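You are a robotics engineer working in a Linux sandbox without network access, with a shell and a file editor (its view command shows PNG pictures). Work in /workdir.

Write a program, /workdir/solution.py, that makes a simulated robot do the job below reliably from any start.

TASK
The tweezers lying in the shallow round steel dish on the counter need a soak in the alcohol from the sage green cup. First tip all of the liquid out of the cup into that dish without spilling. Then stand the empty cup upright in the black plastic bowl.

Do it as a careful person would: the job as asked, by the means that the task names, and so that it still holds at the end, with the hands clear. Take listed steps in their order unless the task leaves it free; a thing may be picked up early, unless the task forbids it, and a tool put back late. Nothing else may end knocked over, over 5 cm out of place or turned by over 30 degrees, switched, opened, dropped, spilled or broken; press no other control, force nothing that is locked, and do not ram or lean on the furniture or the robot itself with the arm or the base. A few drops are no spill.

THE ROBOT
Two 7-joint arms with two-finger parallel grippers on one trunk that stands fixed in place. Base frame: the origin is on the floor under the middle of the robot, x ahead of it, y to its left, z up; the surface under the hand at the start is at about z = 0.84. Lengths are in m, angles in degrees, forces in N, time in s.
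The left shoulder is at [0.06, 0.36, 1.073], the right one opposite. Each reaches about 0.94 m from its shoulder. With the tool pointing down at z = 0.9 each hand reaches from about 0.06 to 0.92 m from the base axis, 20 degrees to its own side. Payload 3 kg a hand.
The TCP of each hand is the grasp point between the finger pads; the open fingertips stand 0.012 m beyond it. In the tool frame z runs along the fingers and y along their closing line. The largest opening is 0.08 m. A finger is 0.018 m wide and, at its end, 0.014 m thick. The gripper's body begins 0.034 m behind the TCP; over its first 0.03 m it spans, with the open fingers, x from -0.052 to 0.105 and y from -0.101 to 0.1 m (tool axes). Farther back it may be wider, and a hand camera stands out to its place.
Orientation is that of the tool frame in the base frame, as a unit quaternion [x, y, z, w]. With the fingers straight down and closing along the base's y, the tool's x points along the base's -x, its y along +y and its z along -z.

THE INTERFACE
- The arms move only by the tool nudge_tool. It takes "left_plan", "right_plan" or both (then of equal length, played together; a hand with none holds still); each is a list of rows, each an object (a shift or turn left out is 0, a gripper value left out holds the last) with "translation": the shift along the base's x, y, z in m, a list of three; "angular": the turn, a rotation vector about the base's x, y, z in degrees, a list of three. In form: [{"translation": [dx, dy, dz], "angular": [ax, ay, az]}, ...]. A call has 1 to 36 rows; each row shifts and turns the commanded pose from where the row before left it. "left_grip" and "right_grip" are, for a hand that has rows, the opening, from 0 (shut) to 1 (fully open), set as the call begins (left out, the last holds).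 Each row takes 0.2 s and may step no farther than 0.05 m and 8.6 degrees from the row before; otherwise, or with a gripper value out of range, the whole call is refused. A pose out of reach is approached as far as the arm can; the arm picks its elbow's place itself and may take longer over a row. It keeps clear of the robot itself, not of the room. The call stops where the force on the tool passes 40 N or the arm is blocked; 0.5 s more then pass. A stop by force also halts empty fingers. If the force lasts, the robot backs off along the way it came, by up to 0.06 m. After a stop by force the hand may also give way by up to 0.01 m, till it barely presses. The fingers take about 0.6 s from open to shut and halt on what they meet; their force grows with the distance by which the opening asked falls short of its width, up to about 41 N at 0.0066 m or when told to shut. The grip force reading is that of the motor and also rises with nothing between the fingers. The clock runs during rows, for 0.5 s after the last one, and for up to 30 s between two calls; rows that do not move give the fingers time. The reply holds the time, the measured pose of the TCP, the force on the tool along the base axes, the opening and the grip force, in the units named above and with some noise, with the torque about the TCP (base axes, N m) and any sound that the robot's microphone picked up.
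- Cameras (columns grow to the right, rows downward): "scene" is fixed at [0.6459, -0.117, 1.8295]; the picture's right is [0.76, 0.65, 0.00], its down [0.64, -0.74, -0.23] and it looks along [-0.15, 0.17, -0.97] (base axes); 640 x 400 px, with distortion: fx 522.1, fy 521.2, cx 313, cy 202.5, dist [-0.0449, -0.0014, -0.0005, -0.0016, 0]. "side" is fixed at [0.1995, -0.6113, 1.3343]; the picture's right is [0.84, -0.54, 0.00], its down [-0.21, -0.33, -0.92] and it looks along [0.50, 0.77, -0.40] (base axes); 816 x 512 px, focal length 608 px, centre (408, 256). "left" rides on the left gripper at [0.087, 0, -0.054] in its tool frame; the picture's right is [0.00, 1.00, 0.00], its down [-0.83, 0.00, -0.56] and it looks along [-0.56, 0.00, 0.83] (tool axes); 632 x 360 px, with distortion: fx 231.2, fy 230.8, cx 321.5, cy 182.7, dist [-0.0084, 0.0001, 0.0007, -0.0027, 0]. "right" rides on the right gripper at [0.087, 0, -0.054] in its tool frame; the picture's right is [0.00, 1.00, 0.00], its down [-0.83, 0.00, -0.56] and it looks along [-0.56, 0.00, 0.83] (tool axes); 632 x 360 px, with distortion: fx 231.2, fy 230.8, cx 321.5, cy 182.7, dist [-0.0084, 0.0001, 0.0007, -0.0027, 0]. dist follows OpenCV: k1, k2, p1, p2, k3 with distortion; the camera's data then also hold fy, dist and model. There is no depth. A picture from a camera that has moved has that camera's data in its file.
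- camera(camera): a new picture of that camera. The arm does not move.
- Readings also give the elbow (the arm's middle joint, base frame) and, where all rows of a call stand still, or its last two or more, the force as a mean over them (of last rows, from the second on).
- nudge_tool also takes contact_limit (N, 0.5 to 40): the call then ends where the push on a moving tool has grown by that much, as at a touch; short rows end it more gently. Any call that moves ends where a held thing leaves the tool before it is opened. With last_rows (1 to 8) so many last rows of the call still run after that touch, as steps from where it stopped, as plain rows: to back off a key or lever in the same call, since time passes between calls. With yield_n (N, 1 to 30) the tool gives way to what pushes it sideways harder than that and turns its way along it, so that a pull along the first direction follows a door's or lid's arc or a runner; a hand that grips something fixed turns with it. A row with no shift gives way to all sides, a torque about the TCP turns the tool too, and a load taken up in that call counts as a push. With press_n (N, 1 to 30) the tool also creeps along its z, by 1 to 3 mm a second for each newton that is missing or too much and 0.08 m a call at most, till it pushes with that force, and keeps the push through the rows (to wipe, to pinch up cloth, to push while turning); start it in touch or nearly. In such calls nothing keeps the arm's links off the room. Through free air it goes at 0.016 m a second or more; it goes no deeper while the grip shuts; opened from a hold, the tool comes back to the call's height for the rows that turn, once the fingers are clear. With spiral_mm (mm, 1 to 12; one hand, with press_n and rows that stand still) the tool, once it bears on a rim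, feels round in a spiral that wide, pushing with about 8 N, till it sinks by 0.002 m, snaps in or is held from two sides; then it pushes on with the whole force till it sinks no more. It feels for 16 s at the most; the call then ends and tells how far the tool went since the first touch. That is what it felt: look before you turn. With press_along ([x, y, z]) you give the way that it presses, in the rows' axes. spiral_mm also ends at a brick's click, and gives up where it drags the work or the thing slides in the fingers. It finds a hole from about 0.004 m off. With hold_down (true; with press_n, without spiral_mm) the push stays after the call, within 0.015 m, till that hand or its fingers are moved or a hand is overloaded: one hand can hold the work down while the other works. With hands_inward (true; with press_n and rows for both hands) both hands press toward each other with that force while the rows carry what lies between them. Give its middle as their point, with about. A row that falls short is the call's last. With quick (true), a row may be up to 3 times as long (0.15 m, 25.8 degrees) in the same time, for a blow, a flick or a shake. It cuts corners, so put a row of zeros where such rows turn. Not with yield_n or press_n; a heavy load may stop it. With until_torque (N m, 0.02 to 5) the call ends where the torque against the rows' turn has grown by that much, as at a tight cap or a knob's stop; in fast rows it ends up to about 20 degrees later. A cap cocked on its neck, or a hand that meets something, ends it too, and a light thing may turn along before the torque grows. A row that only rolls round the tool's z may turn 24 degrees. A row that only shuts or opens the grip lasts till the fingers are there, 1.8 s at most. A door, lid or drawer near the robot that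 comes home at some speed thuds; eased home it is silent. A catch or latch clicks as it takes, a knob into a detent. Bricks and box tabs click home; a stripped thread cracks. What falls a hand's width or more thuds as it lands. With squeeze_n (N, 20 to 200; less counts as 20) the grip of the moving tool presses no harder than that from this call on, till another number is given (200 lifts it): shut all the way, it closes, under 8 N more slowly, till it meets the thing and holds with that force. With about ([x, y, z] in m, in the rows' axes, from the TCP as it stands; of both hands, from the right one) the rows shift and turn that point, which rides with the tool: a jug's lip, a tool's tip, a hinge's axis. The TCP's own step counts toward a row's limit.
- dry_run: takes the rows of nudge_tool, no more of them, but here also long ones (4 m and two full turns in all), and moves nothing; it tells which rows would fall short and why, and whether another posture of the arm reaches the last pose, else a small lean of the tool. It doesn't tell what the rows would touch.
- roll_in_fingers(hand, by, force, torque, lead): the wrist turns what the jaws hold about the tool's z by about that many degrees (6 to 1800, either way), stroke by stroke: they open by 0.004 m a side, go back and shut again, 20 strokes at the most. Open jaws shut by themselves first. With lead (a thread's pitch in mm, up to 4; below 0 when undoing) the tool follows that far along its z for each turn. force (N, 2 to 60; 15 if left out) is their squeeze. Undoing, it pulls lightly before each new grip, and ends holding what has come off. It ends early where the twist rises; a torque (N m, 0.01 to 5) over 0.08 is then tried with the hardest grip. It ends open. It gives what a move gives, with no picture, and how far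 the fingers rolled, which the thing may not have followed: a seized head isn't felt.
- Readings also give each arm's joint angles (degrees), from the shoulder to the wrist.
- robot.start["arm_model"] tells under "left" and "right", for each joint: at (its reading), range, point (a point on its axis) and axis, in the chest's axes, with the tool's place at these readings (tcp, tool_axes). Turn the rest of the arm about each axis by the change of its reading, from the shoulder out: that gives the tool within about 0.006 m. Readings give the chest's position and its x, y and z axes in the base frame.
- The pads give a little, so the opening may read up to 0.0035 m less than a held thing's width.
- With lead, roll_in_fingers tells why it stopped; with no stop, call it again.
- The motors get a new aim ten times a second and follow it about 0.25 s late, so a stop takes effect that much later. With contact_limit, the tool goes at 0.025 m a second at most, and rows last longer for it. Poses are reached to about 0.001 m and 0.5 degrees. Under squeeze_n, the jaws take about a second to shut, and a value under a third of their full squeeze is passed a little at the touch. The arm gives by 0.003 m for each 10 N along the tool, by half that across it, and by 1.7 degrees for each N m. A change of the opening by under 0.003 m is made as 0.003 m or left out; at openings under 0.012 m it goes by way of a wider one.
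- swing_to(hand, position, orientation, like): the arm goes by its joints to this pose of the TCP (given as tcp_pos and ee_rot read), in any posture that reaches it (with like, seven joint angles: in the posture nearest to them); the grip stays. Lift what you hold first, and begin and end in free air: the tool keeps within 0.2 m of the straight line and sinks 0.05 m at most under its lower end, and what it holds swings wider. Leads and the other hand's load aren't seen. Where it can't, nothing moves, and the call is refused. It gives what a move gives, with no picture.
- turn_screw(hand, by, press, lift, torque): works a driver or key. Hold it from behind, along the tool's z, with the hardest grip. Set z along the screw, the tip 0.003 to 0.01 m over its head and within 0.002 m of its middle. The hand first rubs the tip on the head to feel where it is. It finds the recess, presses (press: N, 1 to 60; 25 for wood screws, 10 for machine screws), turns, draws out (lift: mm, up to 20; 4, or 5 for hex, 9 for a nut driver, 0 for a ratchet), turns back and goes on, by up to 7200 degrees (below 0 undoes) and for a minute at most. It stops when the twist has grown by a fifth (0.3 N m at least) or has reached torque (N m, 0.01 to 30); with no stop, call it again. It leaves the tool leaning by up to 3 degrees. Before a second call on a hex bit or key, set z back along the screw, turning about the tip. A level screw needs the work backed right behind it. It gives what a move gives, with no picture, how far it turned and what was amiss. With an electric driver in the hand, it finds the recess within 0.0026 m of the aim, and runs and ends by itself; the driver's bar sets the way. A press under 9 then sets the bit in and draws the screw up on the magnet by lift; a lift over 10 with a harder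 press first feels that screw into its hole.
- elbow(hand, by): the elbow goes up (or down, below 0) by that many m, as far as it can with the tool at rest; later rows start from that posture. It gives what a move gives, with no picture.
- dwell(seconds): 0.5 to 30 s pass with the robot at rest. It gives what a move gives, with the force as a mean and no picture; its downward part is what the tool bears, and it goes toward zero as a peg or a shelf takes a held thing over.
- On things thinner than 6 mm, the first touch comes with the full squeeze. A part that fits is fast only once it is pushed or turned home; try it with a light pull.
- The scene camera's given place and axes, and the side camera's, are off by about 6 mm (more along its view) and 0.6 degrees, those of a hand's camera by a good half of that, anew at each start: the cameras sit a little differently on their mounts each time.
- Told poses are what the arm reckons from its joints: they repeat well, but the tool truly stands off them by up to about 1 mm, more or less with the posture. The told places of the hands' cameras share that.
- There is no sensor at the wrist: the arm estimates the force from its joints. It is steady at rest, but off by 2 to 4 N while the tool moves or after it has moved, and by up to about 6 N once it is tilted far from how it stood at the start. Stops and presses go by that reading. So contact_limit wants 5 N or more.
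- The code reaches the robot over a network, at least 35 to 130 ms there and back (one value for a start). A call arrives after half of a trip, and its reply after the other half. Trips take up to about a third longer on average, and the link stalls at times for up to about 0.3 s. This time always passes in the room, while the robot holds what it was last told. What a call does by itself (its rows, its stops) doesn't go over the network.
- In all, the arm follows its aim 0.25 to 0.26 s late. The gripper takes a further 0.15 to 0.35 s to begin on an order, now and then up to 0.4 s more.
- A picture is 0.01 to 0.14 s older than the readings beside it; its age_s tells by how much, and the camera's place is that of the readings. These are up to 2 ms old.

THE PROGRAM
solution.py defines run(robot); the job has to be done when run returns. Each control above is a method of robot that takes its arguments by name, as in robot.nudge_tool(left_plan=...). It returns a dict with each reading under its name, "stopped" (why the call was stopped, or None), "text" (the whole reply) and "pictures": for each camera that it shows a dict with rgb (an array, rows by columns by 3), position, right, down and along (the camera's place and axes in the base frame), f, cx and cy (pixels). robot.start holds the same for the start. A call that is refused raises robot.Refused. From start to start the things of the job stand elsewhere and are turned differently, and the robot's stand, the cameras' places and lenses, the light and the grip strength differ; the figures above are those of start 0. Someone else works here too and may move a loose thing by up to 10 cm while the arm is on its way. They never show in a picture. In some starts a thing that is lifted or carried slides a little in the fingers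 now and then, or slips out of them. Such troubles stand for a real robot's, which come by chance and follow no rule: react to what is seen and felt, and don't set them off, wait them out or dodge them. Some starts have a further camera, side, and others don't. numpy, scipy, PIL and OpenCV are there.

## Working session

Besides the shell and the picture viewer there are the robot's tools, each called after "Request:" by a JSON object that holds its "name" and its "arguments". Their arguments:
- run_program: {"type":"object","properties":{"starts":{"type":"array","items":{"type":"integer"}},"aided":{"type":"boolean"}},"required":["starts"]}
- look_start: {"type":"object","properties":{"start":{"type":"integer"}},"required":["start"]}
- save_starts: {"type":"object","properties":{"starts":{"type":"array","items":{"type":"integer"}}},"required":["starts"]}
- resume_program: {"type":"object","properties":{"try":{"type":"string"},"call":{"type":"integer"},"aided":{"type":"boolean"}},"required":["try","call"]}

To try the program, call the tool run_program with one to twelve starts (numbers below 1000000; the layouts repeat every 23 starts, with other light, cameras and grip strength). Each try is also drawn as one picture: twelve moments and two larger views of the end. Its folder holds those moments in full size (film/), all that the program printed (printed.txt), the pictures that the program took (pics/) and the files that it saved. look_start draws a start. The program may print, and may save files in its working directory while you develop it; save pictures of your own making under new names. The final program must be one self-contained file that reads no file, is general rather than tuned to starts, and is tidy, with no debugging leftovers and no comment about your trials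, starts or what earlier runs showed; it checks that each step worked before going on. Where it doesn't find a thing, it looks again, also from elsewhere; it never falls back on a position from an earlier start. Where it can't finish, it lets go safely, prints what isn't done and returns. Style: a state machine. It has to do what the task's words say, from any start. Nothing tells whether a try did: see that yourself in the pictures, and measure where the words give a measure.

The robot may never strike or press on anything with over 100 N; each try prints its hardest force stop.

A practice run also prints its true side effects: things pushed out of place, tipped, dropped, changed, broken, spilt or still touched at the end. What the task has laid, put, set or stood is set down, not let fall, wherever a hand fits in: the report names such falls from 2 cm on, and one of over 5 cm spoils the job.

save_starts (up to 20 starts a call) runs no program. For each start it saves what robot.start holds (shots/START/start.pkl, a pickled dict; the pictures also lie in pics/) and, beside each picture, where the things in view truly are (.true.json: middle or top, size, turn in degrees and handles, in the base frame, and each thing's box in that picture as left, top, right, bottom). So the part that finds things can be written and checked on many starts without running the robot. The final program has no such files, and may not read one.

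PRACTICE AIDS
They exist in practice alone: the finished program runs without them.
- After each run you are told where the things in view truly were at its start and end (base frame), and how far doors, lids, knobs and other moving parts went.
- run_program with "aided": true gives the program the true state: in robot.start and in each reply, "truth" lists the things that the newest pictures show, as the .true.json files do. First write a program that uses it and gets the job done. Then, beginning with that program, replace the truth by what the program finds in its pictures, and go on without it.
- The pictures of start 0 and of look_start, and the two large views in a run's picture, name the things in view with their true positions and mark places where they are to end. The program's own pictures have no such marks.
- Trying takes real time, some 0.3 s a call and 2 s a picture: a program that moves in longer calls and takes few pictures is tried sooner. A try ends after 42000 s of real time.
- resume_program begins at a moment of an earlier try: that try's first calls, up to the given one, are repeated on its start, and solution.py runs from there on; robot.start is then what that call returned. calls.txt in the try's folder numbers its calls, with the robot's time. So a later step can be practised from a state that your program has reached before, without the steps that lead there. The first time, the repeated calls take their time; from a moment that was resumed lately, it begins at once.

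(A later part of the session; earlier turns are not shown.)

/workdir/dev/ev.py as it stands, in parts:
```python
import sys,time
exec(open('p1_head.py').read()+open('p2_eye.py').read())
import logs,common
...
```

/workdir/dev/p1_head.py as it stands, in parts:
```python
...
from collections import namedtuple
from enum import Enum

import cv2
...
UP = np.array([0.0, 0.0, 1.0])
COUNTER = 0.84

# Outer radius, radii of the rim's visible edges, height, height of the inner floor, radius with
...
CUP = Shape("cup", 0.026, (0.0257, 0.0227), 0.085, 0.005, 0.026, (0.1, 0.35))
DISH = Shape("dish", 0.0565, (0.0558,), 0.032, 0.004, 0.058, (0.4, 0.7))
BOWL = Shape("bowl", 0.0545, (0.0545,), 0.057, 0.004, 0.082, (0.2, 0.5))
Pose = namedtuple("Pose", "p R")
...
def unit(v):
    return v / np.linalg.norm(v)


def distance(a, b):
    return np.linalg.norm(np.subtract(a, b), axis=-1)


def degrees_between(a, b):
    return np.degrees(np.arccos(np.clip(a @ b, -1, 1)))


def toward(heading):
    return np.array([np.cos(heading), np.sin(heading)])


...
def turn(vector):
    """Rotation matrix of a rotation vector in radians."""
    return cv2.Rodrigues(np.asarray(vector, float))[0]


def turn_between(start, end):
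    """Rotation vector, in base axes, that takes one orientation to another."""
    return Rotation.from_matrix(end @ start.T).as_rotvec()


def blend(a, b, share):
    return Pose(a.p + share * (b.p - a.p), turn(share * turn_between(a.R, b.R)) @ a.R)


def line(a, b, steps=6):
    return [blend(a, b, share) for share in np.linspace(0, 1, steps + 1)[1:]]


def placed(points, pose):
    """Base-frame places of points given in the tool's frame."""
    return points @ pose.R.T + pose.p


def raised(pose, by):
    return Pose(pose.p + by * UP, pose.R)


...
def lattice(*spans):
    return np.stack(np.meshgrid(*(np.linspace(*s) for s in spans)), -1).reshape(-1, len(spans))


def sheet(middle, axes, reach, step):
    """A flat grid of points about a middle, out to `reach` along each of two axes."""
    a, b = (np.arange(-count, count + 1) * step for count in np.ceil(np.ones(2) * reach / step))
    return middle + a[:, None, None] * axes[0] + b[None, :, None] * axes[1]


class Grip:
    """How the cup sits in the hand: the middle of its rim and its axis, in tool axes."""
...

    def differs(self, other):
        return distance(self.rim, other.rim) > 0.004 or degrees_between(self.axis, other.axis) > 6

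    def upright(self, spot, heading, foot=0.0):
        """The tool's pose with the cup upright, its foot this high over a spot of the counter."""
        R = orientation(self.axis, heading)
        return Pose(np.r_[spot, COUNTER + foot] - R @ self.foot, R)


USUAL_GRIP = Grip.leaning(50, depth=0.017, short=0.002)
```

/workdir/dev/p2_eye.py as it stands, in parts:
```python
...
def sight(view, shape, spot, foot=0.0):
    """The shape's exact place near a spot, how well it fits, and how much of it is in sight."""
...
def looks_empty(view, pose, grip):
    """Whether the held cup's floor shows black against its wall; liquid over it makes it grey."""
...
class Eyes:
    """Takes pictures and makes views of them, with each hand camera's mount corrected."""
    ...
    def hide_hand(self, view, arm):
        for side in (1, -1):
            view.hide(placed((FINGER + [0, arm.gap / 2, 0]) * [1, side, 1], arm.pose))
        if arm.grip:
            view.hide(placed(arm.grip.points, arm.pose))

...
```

```bash
cd /workdir/dev && cat > p3_arm.py <<'E'


# ---------------------------------------------------------------- arms

class Arm:
    """One arm: its kinematics, for judging paths, its moves, and its grip on the cup."""

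    ROW_TIME = 0.2
    MAX_ROWS = 36

    def __init__(self, robot, side):
        self.robot, self.side = robot, side
        self.outward = 1 if side == "left" else -1
        self.reading = robot.start
        self.grip = None
        model = robot.start["arm_model"][side]
        chest = np.array(robot.start["chest position"])
        self.home_joints = np.radians(model["at"])
        self.home = Pose(np.array(model["tcp"]) + chest, self.pose.R)
        self.limits = np.radians(model["range"]).T
        self.pivots = np.array(model["point"]) + chest
        self.axes = np.array([unit(np.array(axis)) for axis in model["axis"]])

    @property
    def pose(self):
        return Pose(np.array(self.reading[f"{self.side}_tcp_pos"]),
                    Rotation.from_quat(self.reading[f"{self.side}_ee_rot"]).as_matrix())

    @property
    def joints(self):
        return np.radians(self.reading[f"{self.side}_joint angles"])

    @property
    def gap(self):
        return self.reading[f"{self.side}_finger_gap"]

    @property
    def holds_cup(self):
        return abs(self.gap - 2 * CUP.rim) < 0.007

    def bearing(self, spot):
        dx, dy = spot - self.pivots[0, :2]
        return np.arctan2(dy, dx)

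    def headings(self, spot):
        """Headings of the tool worth trying at a spot, about the line from the shoulder."""
        return self.bearing(spot) + self.outward * np.radians([60, 45, 30, 20, 10, 0, -10, -25])

    def forward(self, joints):
        """The tool's pose, the Jacobian and the wrist's centre at these joint angles."""
        R, shift, pivots, axes = np.eye(3), np.zeros(3), [], []
        for pivot, axis, angle in zip(self.pivots, self.axes, joints - self.home_joints):
            pivots.append(R @ pivot + shift)
            axes.append(R @ axis)
            R = R @ turn(axis * angle)
            shift = pivots[-1] - R @ pivot
        tcp = R @ self.home.p + shift
        jacobian = np.hstack([np.cross(axes, tcp - np.array(pivots)), axes]).T
        return Pose(tcp, R @ self.home.R), jacobian, pivots[4]

    def solve(self, joints, pose, rounds=10):
        """Least change of the joints that reaches a pose, and by how much it falls short."""
        for _ in range(rounds):
            now, jacobian, _ = self.forward(joints)
            error = np.r_[pose.p - now.p, turn_between(now.R, pose.R)]
            if np.abs(error).max() < 3e-4:
                break
            step = jacobian.T @ np.linalg.solve(jacobian @ jacobian.T + 3e-5 * np.eye(6), error)
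            joints = np.clip(joints + step * min(1.0, 0.3 / np.abs(step).max()), *self.limits)
        return joints, max(np.linalg.norm(error[:3]), 0.1 * np.linalg.norm(error[3:]))

    def postures(self, pose):
        """Elbow-up postures for a pose, the wrist beside or under the hand."""
        swivel = -self.outward * np.degrees(self.bearing(pose.p[:2]))
        seeds = ([swivel, 25, 10, 110, -85, 30, -70], [swivel, 55, 5, 65, -15, 15, -165])
        found = (self.solve(np.radians(seed), pose, rounds=40) for seed in seeds)
        return [joints for joints, short in found if short < 0.001]

    def strain(self, joints, path):
        """How near a path comes to joint ends, to singular postures and, with the wrist, to the
        counter (infinite if it is out of reach), and the joints at its end."""
        worst = 0.0
        for pose in path:
            joints, short = self.solve(joints, pose)
            if short > 0.0015:
                return np.inf, joints
            _, jacobian, wrist = self.forward(joints)
            slack = min((joints - self.limits[0]).min(), (self.limits[1] - joints).min())
            agility = np.linalg.svd(jacobian, compute_uv=False)[-1]
            worst = max(worst, max(0.0, 1 - slack / 0.5) ** 2 + max(0.0, 1 - agility / 0.14) ** 2
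                        + max(0.0, COUNTER + 0.135 - wrist[2]) / 0.02)
        return worst, joints

    def rows(self, path):
        return [{"translation": (b.p - a.p).tolist(),
                 "angular": np.degrees(turn_between(a.R, b.R)).tolist()}
                for a, b in zip([self.pose] + path, path)]

    def can_follow(self, path):
        return "fall short" not in self.robot.dry_run(**{f"{self.side}_plan": self.rows(path)})["text"]

    def is_at(self, pose):
        turned = np.linalg.norm(turn_between(self.pose.R, pose.R))
        return distance(self.pose.p, pose.p) < 0.006 and turned < np.radians(4)

    def nudge(self, rows, **options):
        self.reading = self.robot.nudge_tool(**{f"{self.side}_plan": rows}, **options)
        return self.reading["stopped"]

    def follow(self, path, speed=0.15, turn_speed=35, **options):
        """Go along a path, easing in and out of each call. Returns why it stopped, or None."""
        path = [self.pose] + path
        spans = [max(distance(a.p, b.p) / speed, 1e-6,
                     np.degrees(np.linalg.norm(turn_between(a.R, b.R))) / turn_speed)
                 for a, b in zip(path, path[1:])]
        clock = np.r_[0, np.cumsum(spans)]
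        rows = 2 + int(1.5 * clock[-1] / self.ROW_TIME)
        calls = -(-rows // self.MAX_ROWS)
        share = np.linspace(0, 1, -(-rows // calls) + 1)[1:]
        for call in range(calls):
            times = (call + share ** 2 * (3 - 2 * share)) / calls * clock[-1]
            marks = np.interp(times, clock, np.arange(len(path)))
            starts = np.minimum(marks.astype(int), len(spans) - 1)
            poses = [blend(path[i], path[i + 1], mark - i) for i, mark in zip(starts, marks)]
            stopped = self.nudge(self.rows(poses), **options)
            if stopped or not self.is_at(poses[-1]):
                return stopped or "the arm fell short of its path"
        return None

    def swing(self, pose, joints):
        """Go to a pose by the joints. Returns whether the arm got there."""
        with suppress(self.robot.Refused):
            self.reading = self.robot.swing_to(
                hand=self.side, position=pose.p.tolist(), like=np.degrees(joints).tolist(),
                orientation=Rotation.from_matrix(pose.R).as_quat().tolist())
        return self.is_at(pose)

    def rise(self):
        lack = COUNTER + 0.25 - self.pose.p[2]
        if lack > 0.01:
            self.follow([raised(self.pose, lack)], speed=0.1)

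    def park(self):
        """Go out of the way, to where the hand's camera overlooks the counter."""
        pose = Pose(np.array([0.36, 0.45 * self.outward, 1.3]), self.home.R)
        if not self.is_at(pose):
            self.rise()
            self.swing(pose, self.home_joints)

    def set_fingers(self, opening):
        self.nudge([{}] * 5, **{f"{self.side}_grip": opening})

    def wait(self, seconds):
        self.reading = self.robot.dwell(seconds=seconds)


# ---------------------------------------------------------------- paths

# Points on the hand in tool axes: palm, back, the box under it, camera, fingers.
HAND_POINTS = np.vstack([
    lattice((-0.022, 0.022, 2), (-0.102, 0.102, 11), (-0.034, -0.034, 1)),
    lattice((-0.033, 0.033, 2), (-0.104, 0.104, 11), (-0.1, -0.1, 1)),
    lattice((-0.052, -0.052, 1), (-0.02, 0.02, 3), (-0.085, -0.045, 3)),
    lattice((0.07, 0.106, 3), (-0.014, 0.014, 2), (-0.075, -0.038, 3)),
    lattice((-0.009, 0.009, 2), (-0.04, 0.04, 2), (0.012, 0.012, 1)),
    lattice((-0.011, 0.011, 2), (-0.054, 0.054, 2), (-0.02, -0.02, 1))])

CLUTTER_HEIGHT = 0.025      # of small things that may lie anywhere under the hand
CARRY_HEIGHT = 0.012        # of the cup's foot over the bare counter
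SLIDE_ROOM = 0.015          # kept under the cup where it crosses a rim, should it slide
GRASP_HEIGHTS = (0.18, 0.11, 0.045, 0.0)
POUR_TILTS = np.arange(0, 111, 5)
DRY_TILTS = np.count_nonzero(POUR_TILTS <= 35)

Plan = namedtuple("Plan", "cost heading path joints")


def clearance(points, places, elsewhere):
    """Least height of points over the dish and the bowl, and over this height elsewhere."""
    ground = np.full(len(points), elsewhere)
    for shape in (DISH, BOWL):
        away = distance(points[:, :2], places[shape]) - shape.extent
        ground = np.maximum(ground, np.interp(away, [0.006, 0.02], [shape.height, elsewhere]))
    return (points[:, 2] - COUNTER - ground).min()


def crowding(pose, places):
    """A cost that grows as the hand comes near the dish or the bowl."""
    return max(0.0, 0.012 - clearance(placed(HAND_POINTS, pose), places, 0.0)) / 0.008


def skimming(grip, pose, places):
    """The pose at the height at which the hand and the cup just clear everything."""
    cup = placed(np.vstack([grip.points, grip.points - SLIDE_ROOM * grip.axis]), pose)
    room = min(clearance(placed(HAND_POINTS, pose), places, CLUTTER_HEIGHT) - 0.01,
               clearance(cup, places, -SLIDE_ROOM) - 0.007,
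               placed(grip.points, pose)[:, 2].min() - COUNTER - CARRY_HEIGHT)
    return raised(pose, -room)


def carry_path(grip, start, end, places):
    """The straight way between two poses, with the cup low and sloping up only to clear things."""
    steps = 2 + int(distance(start.p, end.p) / 0.006)
    path = [skimming(grip, pose, places) for pose in [start] + line(start, end, steps)]
    spots, heights = np.array([pose.p[:2] for pose in path]), np.array([pose.p[2] for pose in path])
    sloped = (heights - 2 * distance(spots[:, None], spots)).max(1)
    return [raised(pose, lift) for pose, lift in zip(path, sloped - heights)]


def legs(grip, path):
    """The path in pieces of about 8 cm at most, cut where the cup is low and before it rises."""
    low = [placed(grip.foot, pose)[2] < COUNTER + CARRY_HEIGHT + 0.003 for pose in path]
    begin = 0
    for end in range(1, len(path)):
        if low[end - 1] and (not low[end] or end - begin > 13):
            yield path[begin:end]
            begin = end
    yield path[begin:]


def pour_path(grip, places, heading, lip_angle, nearer):
    """Poses that tip the cup through POUR_TILTS about its lip, low over the dish, and the
    lip's mean height over the dish's rim while the liquid runs."""
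    spoke = grip.spoke(lip_angle)
    lip = grip.rim + CUP.rim * spoke
    aim = places[DISH] - nearer * toward(heading)
    path = []
    for tilt in np.radians(POUR_TILTS):
        R = orientation(np.cos(tilt) * grip.axis - np.sin(tilt) * spoke, heading)
        flow = R @ (np.sin(tilt) * grip.axis + np.cos(tilt) * spoke)
        place = np.r_[aim - 0.017 * flow[:2], COUNTER]
        path.append(skimming(grip, Pose(place - R @ lip, R), places))
    heights = np.array([placed(lip, pose)[2] for pose in path]) - COUNTER - DISH.height
    return path, heights[(POUR_TILTS >= 55) & (POUR_TILTS <= 95)].mean()


def spare_spot(places, near):
    """The nearest spot of the counter at which the cup stands well clear of the dish and the bowl."""
    spots = sheet(near, np.eye(2), 0.2, 0.01).reshape(-1, 2)
    spots = spots[spots[:, 0] >= COUNTER_FRONT + CUP.rim]
    for shape in (DISH, BOWL):
        spots = spots[distance(spots, places[shape]) > shape.extent + CUP.rim + 0.04]
    return spots[distance(spots, near).argmin()]


def ranked(plans):
    return sorted((plan for plan in plans if np.isfinite(plan.cost)), key=lambda plan: plan.cost)


def grasp_plans(arm, places, foot):
    """Ways down to the cup from high over it, best first, each with the posture to begin in."""
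    plans = []
    for heading in arm.headings(places[CUP]):
        path = [USUAL_GRIP.upright(places[CUP], heading, foot + height) for height in GRASP_HEIGHTS]
        for joints in arm.postures(path[0]):
            cost = arm.strain(joints, path)[0] + crowding(path[-1], places) + 0.08 * abs(heading)
            plans.append(Plan(cost, heading, path, joints))
    return ranked(plans)


def pour_plans(arm, start, joints, grip, places):
    """Ways to tip the cup over the dish, best first. The lip lies between one finger and the
    cup's front; it goes farther round, and the aim comes nearer, only for a far dish."""
    for lip_angle, nearer in ((30, 0.0), (45, 0.01), (55, 0.025)):
        plans = []
        for heading in arm.headings(places[DISH]):
            path, height = pour_path(grip, places, heading, arm.outward * np.radians(lip_angle), nearer)
            cost, _ = arm.strain(joints, line(start, path[0], 3) + path[2::2])
            plans.append(Plan(cost + height / 0.04, heading, path, joints))
        yield from ranked(plans)


def stand_plans(arm, start, joints, grip, places, spot, floor):
    """Ways to carry the cup upright to a spot and lower it there, best first."""
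    plans = []
    for heading in arm.headings(spot):
        end = grip.upright(spot, heading, floor)
        path = line(start, skimming(grip, end, places)) + [end]
        turning = np.linalg.norm(turn_between(start.R, end.R))
        cost = arm.strain(joints, path)[0] + crowding(end, places) + 0.1 * turning
        plans.append(Plan(cost, heading, path, joints))
    yield from ranked(plans)
E
cat > p4_job.py <<'E'


# ---------------------------------------------------------------- the job

FOUND, GLIMPSED = 1.4, 0.85     # votes of the views for a place: two agree, or one is sure
SURE_FIT = 0.65
LOOKOUTS = np.array([(0.7, 0.2), (0.7, -0.2), (0.85, 0.1), (0.85, -0.1)])
MAX_STEPS = 70


class State(Enum):
    """Each working state is run by the method of Job that has its name."""
    SURVEY = auto()
    REACH = auto()
    DESCEND = auto()
    GRASP = auto()
    TO_DISH = auto()
    POUR = auto()
    TO_BOWL = auto()
    STAND = auto()
    CHECK = auto()
    SET_ASIDE = auto()
    RECOVER = auto()
    DONE = auto()
    FAILED = auto()


class Setback(Exception):
    """Why a step can't go on, and the state that deals with it."""

    def __init__(self, why, state):
        super().__init__(why)
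        self.state = state


class Job:
    def __init__(self, robot):
        self.robot = robot
        self.arms = [Arm(robot, side) for side in ("left", "right")]
        self.eyes = Eyes(robot, self.arms)
        self.arm = self.arms[0]
        self.plan = None
        self.places = {}
        self.missing = [CUP, DISH, BOWL]
        self.misses = {shape: [] for shape in self.missing}
        self.spare_near = None
        self.tips = 0
        self.poured = False

    def run(self):
        state = State.SURVEY
        for _ in range(MAX_STEPS):
            try:
                state = getattr(self, state.name.lower())()
            except Setback as setback:
                print(f"{state.name}: {setback}")
                state = setback.state
            except self.robot.Refused as refusal:
                print(f"{state.name}: the robot refused a call: {refusal}")
                state = State.FAILED
            if state in (State.DONE, State.FAILED):
                break
        if state is State.DONE:
            print("Done: the liquid is in the dish and the empty cup stands in the bowl.")
        else:
            self.give_up()

    # ------------------------------------------------------------ states

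    def survey(self):
        """Find the things whose places aren't known."""
        for needed in self.vantages():
            views = self.eyes.views()
            for shape in list(self.missing):
                spot, votes = search(views, shape, misses=self.misses[shape])
                if votes > needed:
                    self.places[shape] = spot
                    self.missing.remove(shape)
            if not self.missing:
                return State.REACH
        raise Setback("not found: " + ", ".join(shape.name for shape in self.missing), State.FAILED)

    def reach(self):
        """Bring the hand that suits the rest of the job best high over the cup."""
        plans = {arm: grasp_plans(arm, self.places, self.footing(CUP)) for arm in self.arms}
        for arm in sorted(filter(plans.get, plans), key=lambda arm: self.effort(arm, plans[arm][0])):
            self.work_with(arm)
            for plan in plans[arm]:
                if arm.swing(plan.path[0], plan.joints):
                    self.plan = plan
                    return State.DESCEND
        raise Setback("neither arm reaches the cup", State.FAILED)

    def descend(self):
        """Lower the open hand round the cup in steps, centring it anew before each."""
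        planned = self.places[CUP]
        self.look(CUP)
        for heights in zip(GRASP_HEIGHTS, GRASP_HEIGHTS[1:]):
            aim, foot = self.places[CUP], self.footing(CUP)
            if distance(aim, planned) > 0.03:
                raise Setback("the cup has been moved", State.REACH)
            care = {} if heights[1] else {"speed": 0.025, "contact_limit": 10}
            self.go([USUAL_GRIP.upright(aim, self.plan.heading, foot + h) for h in heights], **care)
            self.look(CUP)
        if distance(aim, self.places[CUP]) > 0.005:
            raise Setback("the cup isn't in the middle of the hand", State.REACH)
        return State.GRASP

    def grasp(self):
        """Shut the fingers, and see how the cup sits in them."""
        arm = self.arm
        arm.set_fingers(0)
        seen = cup_in_hand(self.eyes.view(arm.side), arm.pose, USUAL_GRIP)
        grip = seen and Grip(seen.rim, UP @ arm.pose.R)
        if not (arm.holds_cup and grip and grip.is_firm()):
            raise Setback("the fingers didn't close well on the cup", State.RECOVER)
        arm.grip = grip
        del self.places[CUP]
        return State.TO_BOWL if self.poured else State.TO_DISH

    def to_dish(self):
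        """Carry the cup over the dish and tip it as far as the liquid stays in."""
        arm = self.arm
        self.choose(pour_plans(arm, arm.pose, arm.joints, arm.grip, self.places))
        planned = self.places[DISH]
        if not self.carry(self.plan.path[:DRY_TILTS], DISH):
            return State.TO_DISH
        shift = np.r_[self.places[DISH] - planned, 0.0]
        self.plan = self.plan._replace(path=[Pose(pose.p + shift, pose.R) for pose in self.plan.path])
        return State.POUR

    def pour(self):
        """Tip the cup past level in one motion, let it drain, right it and look into it."""
        arm, path = self.arm, self.plan.path
        self.go([path[DRY_TILTS - 1]], speed=0.03)
        self.go(path[DRY_TILTS:], speed=0.07, turn_speed=33)
        arm.wait(1.5)
        self.tips += 1
        self.go(path[::-1], speed=0.1)
        view = self.look()
        self.poured = looks_empty(view, arm.pose, arm.grip) or self.tips > 1
        if not self.poured:
            raise Setback("the cup doesn't look empty", State.TO_DISH)
        return State.TO_BOWL

    def to_bowl(self):
        """Carry the cup to just short of the bowl's middle, where it hides little of the rim."""
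        arm, bowl = self.arm, self.places[BOWL]
        self.choose(stand_plans(arm, arm.pose, arm.joints, arm.grip, self.places, bowl, BOWL.floor))
        short = arm.grip.upright(bowl - 0.035 * toward(self.plan.heading), self.plan.heading)
        return State.STAND if self.carry([short], BOWL) else State.TO_BOWL

    def stand(self):
        """Lower the cup into the middle of the bowl and let go of it on its floor."""
        for foot in (BOWL.height + CARRY_HEIGHT, BOWL.floor + SLIDE_ROOM):
            aim = self.places[BOWL]
            self.go([self.arm.grip.upright(aim, self.plan.heading, foot)], speed=0.025, contact_limit=10)
            self.look(BOWL)
            if distance(aim, self.places[BOWL]) > 0.012:
                raise Setback("the bowl has been moved", State.TO_BOWL)
        self.set_down(self.places[BOWL], BOWL.floor)
        return State.CHECK

    def check(self):
        """See from above that the cup's rim is level, at its height, and inside the bowl."""
        self.look(CUP)
        if distance(self.places[CUP], self.places[BOWL]) > 0.02:
            raise Setback("the cup doesn't stand in the bowl", State.REACH)
        return State.DONE

    def set_aside(self):
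        """Stand the cup on the counter: for a new grip, for the other arm, or to look round."""
        arm = self.arm
        near = placed(arm.grip.foot, arm.pose)[:2] if self.spare_near is None else self.spare_near
        spot, self.spare_near = spare_spot(self.places, near), None
        plans = stand_plans(arm, arm.pose, arm.joints, arm.grip, self.places, spot, 0.0)
        self.plan = next((plan for plan in plans if arm.can_follow(plan.path)), None)
        if self.plan is None:
            raise Setback("no free spot is in reach", State.FAILED)
        if not self.carry([self.plan.path[-1]]):
            return State.SET_ASIDE
        self.set_down(spot, 0.0)
        return State.SURVEY if self.missing else State.REACH

    def recover(self):
        """Get the hand clear of a cup that it doesn't hold as it should, and find the cup anew."""
        self.let_go()
        self.places.pop(CUP, None)
        if CUP not in self.missing:
            self.missing.append(CUP)
        return State.SURVEY

    def give_up(self):
        """Leave the cup standing and the hand clear, and tell what isn't done."""
        arm = self.arm
        with suppress(Setback, self.robot.Refused):
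            if arm.grip:
                self.set_aside()
        with suppress(self.robot.Refused):
            if arm.grip:
                arm.follow([raised(arm.pose, COUNTER - 0.008 - placed(arm.grip.foot, arm.pose)[2])],
                           speed=0.012, contact_limit=6)
            self.let_go()
        if not self.poured:
            print("Not done: the liquid hasn't been tipped into the dish.")
        print("Not done: the cup hasn't been stood in the bowl.")

    # ------------------------------------------------------------ choosing

    def effort(self, arm, grasp):
        """What the rest of the job costs an arm after this grasp; a step out of reach costs much."""
        start, (_, joints) = grasp.path[2], arm.strain(grasp.joints, grasp.path[:3])
        steps = [stand_plans(arm, start, joints, USUAL_GRIP, self.places, self.places[BOWL], BOWL.floor)]
        if not self.poured:
            steps.insert(0, pour_plans(arm, start, joints, USUAL_GRIP, self.places))
        return grasp.cost + sum(next((plan.cost for plan in plans), penalty)
                                for plans, penalty in zip(steps, (8, 4)))

    def choose(self, plans):
        """Take the best plan that the arm can follow, given that it holds the cup firmly."""
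        if not self.arm.grip.is_firm():
            raise Setback("the cup has slid in the fingers", State.SET_ASIDE)
        self.plan = next((plan for plan in plans if self.arm.can_follow(plan.path)), None)
        if self.plan is None:
            self.spare_near = BOTH_REACH
            raise Setback(f"out of the {self.arm.side} arm's reach", State.SET_ASIDE)

    def footing(self, shape):
        """How high over the counter a thing stands: the cup may stand in the dish or the bowl."""
        return max((other.floor for other in (DISH, BOWL) if shape is CUP
                    and distance(self.places[other], self.places[CUP]) < other.rim), default=0.0)

    # ------------------------------------------------------------ moving

    def work_with(self, arm):
        for other in self.arms:
            if other is not arm:
                other.park()
        arm.rise()
        self.arm = arm

    def vantages(self):
        """Take the hands to one vantage after another; yields the votes that a find needs there."""
        yield FOUND
        for arm in self.arms:
            arm.park()
        yield FOUND
        for spot in LOOKOUTS:
            self.work_with(min(self.arms, key=lambda arm: distance(arm.home.p[:2], spot)))
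            pose = USUAL_GRIP.upright(spot, self.arm.bearing(spot), foot=0.25)
            if any(self.arm.swing(pose, joints) for joints in self.arm.postures(pose)):
                yield GLIMPSED

    def go(self, path, **options):
        stopped = self.arm.follow(path, **options)
        self.feel_grip()
        if stopped:
            raise Setback(stopped, State.SET_ASIDE if self.arm.grip else State.RECOVER)

    def carry(self, poses, target=None):
        """Carry the cup low to the first pose and on through the rest, looking after each leg.
        Returns False as soon as the grip or a place is no longer as planned."""
        grip, places = self.arm.grip, dict(self.places)
        path = carry_path(grip, self.arm.pose, poses[0], places) + poses[1:]
        for leg in legs(grip, path):
            self.go(leg, speed=0.1 if self.poured else 0.06, turn_speed=35 if self.poured else 22)
            self.look(target if leg[-1] is path[-1] else None)
            moved = max(distance(self.places[shape], spot) for shape, spot in places.items())
            if self.arm.grip is not grip or moved > 0.015:
                return False
        return True

    def set_down(self, spot, floor):
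        """Lower the cup till it is felt to touch and is seen to be on this floor, then let go."""
        arm = self.arm
        for _ in range(3):
            under = arm.grip.upright(spot, self.plan.heading, floor - 0.008)
            touched = arm.follow([under], speed=0.012, contact_limit=6)
            self.feel_grip()
            self.see_grip(self.eyes.view(arm.side))
            foot = placed(arm.grip.foot, arm.pose)
            if touched and foot[2] < COUNTER + floor + 0.004:
                self.places[CUP] = foot[:2]
                return self.let_go()
        raise Setback("the cup didn't come to stand", State.SET_ASIDE)

    def let_go(self):
        """Open and rise. Fingers that have shut over a lost cup rise before they open."""
        arm = self.arm
        arm.grip = None
        if arm.holds_cup:
            arm.set_fingers(0.85)
        arm.rise()
        arm.set_fingers(1)

    # ------------------------------------------------------------ watching

    def feel_grip(self):
        if self.arm.grip and not self.arm.holds_cup:
            raise Setback("the cup has slipped out of the fingers", State.RECOVER)

    def see_grip(self, view):
        arm = self.arm
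        seen = cup_in_hand(view, arm.pose, arm.grip)
        if seen and seen.differs(arm.grip):
            arm.grip = seen

    def look(self, needed=None):
        """Look with the working hand at the cup in it and at the things near it."""
        arm = self.arm
        view = self.eyes.view(arm.side)
        if arm.grip:
            self.see_grip(view)
        self.eyes.hide_hand(view, arm)
        for shape, spot in self.places.items():
            if distance(spot, arm.pose.p[:2]) < 0.22 and not self.track(view, shape) and shape is needed:
                self.missing.append(shape)
                self.misses[shape].append(spot)
                raise Setback(f"the {shape.name} isn't where it was",
                              State.SET_ASIDE if arm.grip else State.RECOVER)
        return view

    def track(self, view, shape):
        """Correct a thing's place from the hand's view. Where that doesn't show it there, look
        for it round about with all cameras. Returns whether it was seen."""
        spot, foot = self.places[shape], self.footing(shape)
        found = sight(view, shape, spot, foot)
        if found.fit < SURE_FIT or distance(found.spot, spot) > 0.015:
            rough, votes = search([view] + self.eyes.views(but=self.arm.side), shape, spot, 0.12)
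            found = sight(view, shape, rough, foot)
            if found.fit < SURE_FIT or votes < GLIMPSED:
                if votes > FOUND and distance(rough, spot) > 0.02:
                    self.places[shape] = rough
                return votes > FOUND
        self.places[shape] = found.spot
        return True


def run(robot):
    Job(robot).run()
E
python3 - <<'E'
s=open('p1_head.py').read()
s=s.replace("from enum import Enum\n","from contextlib import suppress\nfrom enum import Enum, auto\n")
s=s.replace("COUNTER = 0.84\n","COUNTER = 0.84                      # height of its top\nCOUNTER_FRONT = 0.59                # its top begins here at the latest\nBOTH_REACH = np.array([0.7, 0.0])   # a spot of it that suits either arm\n")
s=s.replace("""    def differs(self, other):
        return distance(self.rim, other.rim) > 0.004 or degrees_between(self.axis, other.axis) > 6
""","""    def differs(self, other, shift=0.004, tilt=7):
        return distance(self.rim, other.rim) > shift or degrees_between(self.axis, other.axis) > tilt

    def is_firm(self):
        return not self.differs(USUAL_GRIP, shift=0.008, tilt=12)
""")
open('p1_head.py','w').write(s)
E
cat > tail_dev.py <<'E'


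# ---- dev instrumentation
import pickle as _pk
_NAMES={CUP:'sage tool cup',DISH:'steel instrument dish',BOWL:'black tint bowl'}
def _tplace(T,shape):
    t=T.get(_NAMES[shape])
    if not t: return None
    c=np.array(t['centre'][:2])
    if shape is BOWL: y=np.radians(t['yaw']); c=c-0.0115*np.array([np.cos(y),np.sin(y)])
    return c
_S={'tag':'','log':[]}
def _wrap(name):
    f=getattr(Job,name)
    def g(self):
        _S['tag']=name; t=max(a.reading['time'] for a in self.arms)
        print('>',name,'%.0f'%t,self.arm.side[0],{s.name:v.round(3).tolist() for s,v in self.places.items()} if name in('reach','check') else '')
        return f(self)
    setattr(Job,name,g)
for _s in State:
    if hasattr(Job,_s.name.lower()): _wrap(_s.name.lower())
_search,_cih=search,cup_in_hand
def search(views,shape,*a,**k):
    r=_search(views,shape,*a,**k); print('   search',shape.name,r[0].round(3),'%.2f'%r[1],'' if not a else 'off %.0f'%(1000*distance(r[0],a[0]))); return r
def cup_in_hand(view,pose,exp):
    r=_cih(view,pose,exp)
    if r is None or r.differs(exp,0.0025,4.5): print('   grip',r and (((r.rim-exp.rim)*1000).round(1),round(degrees_between(r.axis,exp.axis),1)))
    return r
def run(robot):
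    job=Job(robot)
    class R:
        Refused=robot.Refused; start=robot.start
        def camera(self,camera):
            r=robot.camera(camera=camera); p=r['pictures'][camera]
            m={k:v for k,v in p.items() if k!='rgb'}; m['png']=cv2.imencode('.png',p['rgb'])[1]
            _S['log'].append(dict(tag=_S['tag'],cam=camera,pic=m,truth=r.get('truth',[]),hands={a.side:(a.pose.p,a.pose.R,a.gap) for a in job.arms},side=job.arm.side,
                grip=job.arm.grip and (job.arm.grip.rim,job.arm.grip.axis),places={s.name:v for s,v in job.places.items()}))
            return r
    job.eyes.robot=R()
    try: job.run()
    finally: _pk.dump(_S['log'],open('log.pkl','wb'))
E
cat > mk.sh <<'E'
cd /workdir/dev
cat p1_head.py p2_eye.py p3_arm.py p4_job.py $@ > ../solution.py
python3 -m py_compile ../solution.py && wc -l ../solution.py
E
sh mk.sh tail_dev.py; grep -n "^# ------" -B3 ../solution.py | head -50
```

```text
1016 ../solution.py
29-Pose = namedtuple("Pose", "p R")
30-
31-
32:# ---------------------------------------------------------------- geometry
--
132-USUAL_GRIP = Grip.leaning(50, depth=0.017, short=0.002)
133-
134-
135:# ---------------------------------------------------------------- seeing
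--
353-        return list(views.values())
354-
355-
356:# ---------------------------------------------------------------- arms
--
507-        self.reading = self.robot.dwell(seconds=seconds)
508-
509-
510:# ---------------------------------------------------------------- paths
--
635-    yield from ranked(plans)
636-
637-
638:# ---------------------------------------------------------------- the job
```

Request:
{"name": "run_program", "arguments": {"starts": [0,1,11,15]}}

```text
start 0: the program ran to its end; ended at 80 s after 49 calls; force stops 0; side effects: none; picture: runs/015_start0/film.png
truly, at the start (base frame, m): sage tool cup middle [0.657, 0.153, 0.882], turned 169.0 degrees; steel instrument dish middle [0.8, 0.05, 0.856], turned 0.0 degrees; black tint bowl middle [0.61, -0.197, 0.868], turned 3.0 degrees; nail drill switch middle [0.873, -0.258, 0.865], slid to 0.0 (shut 0.0, open 0.012)
truly, at the end (base frame, m): sage tool cup middle [0.599, -0.198, 0.886], turned 172.0 degrees; steel instrument dish middle [0.8, 0.05, 0.856], turned 0.0 degrees; black tint bowl middle [0.61, -0.197, 0.868], turned 3.0 degrees; nail drill switch middle [0.873, -0.258, 0.865], slid to 0.0 (shut 0.0, open 0.012); cordless nail drill middle [0.905, -0.264, 0.851], turned -100.0 degrees; steel tweezers middle [0.8, 0.048, 0.848], turned 0.0 degrees; sprung leg of the tweezers middle [0.798, 0.053, 0.848], turned to 0.0 degrees (shut 0.0, open 5.0)
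truly, parts that move: nail drill switch slides from 0 (shut) to 12 (open) mm: 0 at the start, 0 to 0 on the way, 0 at the end; sprung leg of the tweezers turns from 0 (shut) to 5 (open) degrees: 0 at the start, 0 to 0 on the way, 0 at the end; top counter drawer slides from 0 (shut) to 380 (open) mm: 0 at the start, 0 to 0 on the way, 0 at the end; one-minute key slides from 0 (shut) to 2 (open) mm: -0 at the start, -0 to -0 on the way, -0 at the end; half-minute key slides from 0 (shut) to 2 (open) mm: -0 at the start, -0 to -0 on the way, -0 at the end; wax heater switch slides from 0 (shut) to 12 (open) mm: 0 at the start, 0 to 0 on the way, 0 at the end
> survey 0 l 
   search cup [0.656 0.144] 3.20 
   search dish [0.794 0.044] 3.60 
   search bowl [ 0.596 -0.202] 2.82 
> reach 0 l {'cup': [0.656, 0.144], 'dish': [0.794, 0.044], 'bowl': [0.596, -0.202]}
> descend 8 l 
> grasp 15 l 
> to_dish 17 l 
> pour 29 l 
> to_bowl 49 l 
   search bowl [ 0.598 -0.206] 2.42 off 4
   search bowl [ 0.592 -0.202] 1.86 off 4
> stand 60 l 
> check 79 l {'dish': [0.801, 0.048], 'bowl': [0.599, -0.198], 'cup': [0.599, -0.198]}
Done: the liquid is in the dish and the empty cup stands in the bowl.

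start 1: the program ran to its end; ended at 30 s after 22 calls; force stops 0; side effects: none; picture: runs/015_start1/film.png
truly, at the start (base frame, m): sage tool cup middle [0.972, 0.181, 0.882], turned 148.0 degrees; steel instrument dish middle [0.8, 0.05, 0.856], turned 0.0 degrees; black tint bowl middle [0.607, -0.164, 0.868], turned 100.0 degrees; sprung leg of the tweezers middle [0.798, 0.053, 0.848], turned to 0.0 degrees (shut 0.0, open 5.0); steel tweezers middle [0.8, 0.048, 0.848], turned 0.0 degrees; nail drill switch middle [0.873, -0.258, 0.865], slid to 0.0 (shut 0.0, open 0.012); yellow hair tie middle [0.85, 0.41, 0.842], turned 0.0 degrees; big kabuki brush middle [0.892, 0.328, 0.853], turned -90.0 degrees; cordless nail drill middle [0.905, -0.264, 0.851], turned -100.0 degrees
truly, at the end (base frame, m): sage tool cup middle [0.972, 0.181, 0.882], turned 142.0 degrees; steel instrument dish middle [0.8, 0.05, 0.856], turned 0.0 degrees; black tint bowl middle [0.607, -0.164, 0.868], turned 100.0 degrees; half-minute key middle [1.117, 0.209, 0.936], slid to -0.0 (shut 0.0, open 0.002); one-minute key middle [1.117, 0.141, 0.936], slid to -0.0 (shut 0.0, open 0.002); white nail lamp middle [1.145, 0.175, 0.887], turned -90.0 degrees; empty travel bottle cap middle [1.15, 0.32, 0.933], turned -90.0 degrees; big kabuki brush middle [0.892, 0.328, 0.853], turned -90.0 degrees; empty travel bottle middle [1.15, 0.32, 0.888], turned -90.0 degrees; sprung leg of the tweezers middle [0.798, 0.053, 0.848], turned to 0.0 degrees (shut 0.0, open 5.0); steel tweezers middle [0.8, 0.048, 0.848], turned 0.0 degrees; nail swatch plate middle [1.085, -0.001, 0.848], turned -84.0 degrees; white nail lamp plug middle [1.288, 0.245, 1.0],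 turned -90.0 degrees; hair developer bottle cap middle [1.215, 0.385, 0.974], turned -90.0 degrees; nail gel pot lid middle [1.16, 0.0, 0.86], turned -90.0 degrees; pink nail gel pot middle [1.16, 0.0, 0.85], turned -90.0 degrees
truly, parts that move: sprung leg of the tweezers turns from 0 (shut) to 5 (open) degrees: 0 at the start, 0 to 0 on the way, 0 at the end; nail drill switch slides from 0 (shut) to 12 (open) mm: 0 at the start, 0 to 0 on the way, 0 at the end; half-minute key slides from 0 (shut) to 2 (open) mm: -0 at the start, -0 to -0 on the way, -0 at the end; one-minute key slides from 0 (shut) to 2 (open) mm: -0 at the start, -0 to -0 on the way, -0 at the end
> survey 0 l 
   search cup [0.968 0.182] 1.99 
   search dish [0.794 0.038] 2.94 
   search bowl [ 0.606 -0.182] 2.50 
> reach 0 l {'cup': [0.968, 0.182], 'dish': [0.794, 0.038], 'bowl': [0.606, -0.182]}
> descend 9 l 
> grasp 16 l 
> to_dish 19 l 
TO_DISH: out of the left arm's reach
> set_aside 19 l 
SET_ASIDE: no free spot is in reach
> set_aside 19 l 
   grip (array([-9.5,  0. ,  7.3]), np.float64(0.9))
Not done: the liquid hasn't been tipped into the dish.
Not done: the cup hasn't been stood in the bowl.

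start 11: the program ran to its end; ended at 84 s after 54 calls; force stops 0; side effects: none; picture: runs/015_start11/film.png
truly, at the start (base frame, m): sage tool cup middle [0.72, 0.336, 0.882], turned 143.0 degrees; steel instrument dish middle [0.8, 0.05, 0.856], turned 0.0 degrees; black tint bowl middle [0.675, -0.216, 0.868], turned -148.0 degrees
truly, at the end (base frame, m): sage tool cup middle [0.686, -0.21, 0.886], turned 96.0 degrees; steel instrument dish middle [0.8, 0.05, 0.856], turned 0.0 degrees; black tint bowl middle [0.675, -0.216, 0.868], turned -148.0 degrees; nail drill switch middle [0.873, -0.258, 0.865], slid to 0.0 (shut 0.0, open 0.012); cordless nail drill middle [0.905, -0.264, 0.851], turned -100.0 degrees; steel tweezers middle [0.8, 0.048, 0.848], turned 0.0 degrees; sprung leg of the tweezers middle [0.798, 0.053, 0.848], turned to 0.0 degrees (shut 0.0, open 5.0); honey wax cartridge middle [1.04, -0.26, 0.908], turned -90.0 degrees; gold bangle middle [0.88, -0.48, 0.843], turned 0.0 degrees
truly, parts that move: sprung leg of the tweezers turns from 0 (shut) to 5 (open) degrees: 0 at the start, 0 to 0 on the way, 0 at the end; hair dryer switch slides from 0 (shut) to 24 (open) mm: -0 at the start, -0 to -0 on the way, -0 at the end; top counter drawer slides from 0 (shut) to 380 (open) mm: 0 at the start, 0 to 0 on the way, 0 at the end; half-minute key slides from 0 (shut) to 2 (open) mm: -0 at the start, -0 to -0 on the way, -0 at the end; one-minute key slides from 0 (shut) to 2 (open) mm: -0 at the start, -0 to -0 on the way, -0 at the end; nail drill switch slides from 0 (shut) to 12 (open) mm: 0 at the start, 0 to 0 on the way, 0 at the end; wax heater switch slides from 0 (shut) to 12 (open) mm: 0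 at the start, 0 to 0 on the way, 0 at the end; cleaner start key slides from 0 (shut) to 2 (open) mm: -0 at the start, -0 to -0 on the way, -0 at the end
> survey 0 l 
   search cup [0.718 0.334] 3.77 
   search dish [0.8   0.048] 3.43 
   search bowl [ 0.688 -0.212] 2.85 
> reach 0 l {'cup': [0.718, 0.334], 'dish': [0.8, 0.048], 'bowl': [0.688, -0.212]}
> descend 7 l 
> grasp 14 l 
> to_dish 16 l 
> pour 35 l 
   grip (array([ 0. , -0.6,  3.1]), np.float64(0.4))
> to_bowl 54 l 
   grip (array([ 0.4, -0.6,  2.8]), np.float64(0.4))
   search bowl [ 0.682 -0.216] 1.12 off 7
   grip (array([ 0.8, -0.6,  4. ]), np.float64(0.4))
> to_bowl 59 l 
> stand 65 l 
> check 84 l {'dish': [0.801, 0.049], 'bowl': [0.686, -0.21], 'cup': [0.687, -0.21]}
Done: the liquid is in the dish and the empty cup stands in the bowl.

start 15: the program ran to its end; ended at 93 s after 87 calls; force stops 0; side effects: tool cup tipped; something was spilt; picture: runs/015_start15/film.png
truly, at the start (base frame, m): sage tool cup middle [0.859, 0.163, 0.882], turned 50.0 degrees; steel instrument dish middle [0.8, 0.05, 0.856], turned 0.0 degrees; black tint bowl middle [0.644, -0.208, 0.868], turned -98.0 degrees
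truly, at the end (base frame, m): sage tool cup middle [0.807, 0.089, 0.885], turned 25.0 degrees; steel instrument dish middle [0.802, 0.063, 0.856], turned -2.0 degrees; black tint bowl middle [0.644, -0.208, 0.868], turned -98.0 degrees; nail drill switch middle [0.873, -0.258, 0.865], slid to 0.0 (shut 0.0, open 0.012); cordless nail drill middle [0.905, -0.264, 0.851], turned -100.0 degrees; steel tweezers middle [0.801, 0.051, 0.848], turned -6.0 degrees; sprung leg of the tweezers middle [0.799, 0.056, 0.848], turned to 0.0 degrees (shut 0.0, open 5.0); honey wax cartridge middle [1.04, -0.26, 0.908], turned -90.0 degrees; wax heater switch middle [1.075, -0.135, 0.867], slid to 0.0 (shut 0.0, open 0.012); rose wax cartridge middle [1.1, -0.26, 0.908], turned -90.0 degrees; lilac wax heater middle [1.115, -0.155, 0.893], turned -90.0 degrees; nail swatch plate middle [1.085, -0.001, 0.848], turned -84.0 degrees; one-minute key middle [1.117, 0.141, 0.936], slid to -0.0 (shut 0.0, open 0.002); ultrasonic cleaner lid middle [1.107, -0.38, 0.951], turned to -0.0 degrees (shut 0.0, open 100.0); nail gel pot lid middle [1.16, 0.0, 0.86], turned -90.0 degrees
truly, parts that move: sprung leg of the tweezers turns from 0 (shut) to 5 (open) degrees: 0 at the start, 0 to 0 on the way, 0 at the end; one-minute key slides from 0 (shut) to 2 (open) mm: -0 at the start, -0 to -0 on the way, -0 at the end; half-minute key slides from 0 (shut) to 2 (open) mm: -0 at the start, -0 to -0 on the way, -0 at the end; wax heater switch slides from 0 (shut) to 12 (open) mm: 0 at the start, 0 to 0 on the way, 0 at the end; top counter drawer slides from 0 (shut) to 380 (open) mm: 0 at the start, 0 to 0 on the way, 0 at the end; nail drill switch slides from 0 (shut) to 12 (open) mm: 0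 at the start, 0 to 0 on the way, 0 at the end; ultrasonic cleaner lid turns from 0 (shut) to 100 (open) degrees: -0 at the start, -0 to -0 on the way, -0 at the end
> survey 0 l 
   search cup [0.858 0.156] 3.97 
   search dish [0.798 0.046] 3.78 
   search bowl [ 0.646 -0.198] 3.82 
> reach 0 l {'cup': [0.858, 0.156], 'dish': [0.798, 0.046], 'bowl': [0.646, -0.198]}
> descend 9 l 
   search dish [0.8   0.043] 2.70 off 10
   search dish [0.8   0.041] 2.30 off 12
   search dish [0.798 0.043] 2.04 off 10
> grasp 17 l 
> to_dish 20 l 
   search dish [0.8   0.043] 1.73 off 10
TO_DISH: the cup has slipped out of the fingers
> recover 25 l 
> survey 30 l 
   search cup [0.84  0.136] 3.99 
> reach 30 l {'dish': [0.8, 0.053], 'bowl': [0.646, -0.198], 'cup': [0.84, 0.136]}
> descend 32 l 
   search dish [0.797 0.041] 1.75 off 13
> grasp 39 l 
> to_dish 42 l 
TO_DISH: the cup has slipped out of the fingers
> recover 46 l 
> survey 51 l 
   search cup [ 0.8   -0.102] 0.48 
   search cup [0.748 0.098] 0.60 
   search cup [ 0.802 -0.1  ] 0.45 
   search cup [0.746 0.1  ] 0.60 
   search cup [ 0.8 -0.1] 0.50 
   search cup [0.748 0.096] 0.52 
SURVEY: not found: cup
Not done: the liquid hasn't been tipped into the dish.
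Not done: the cup hasn't been stood in the bowl.
```

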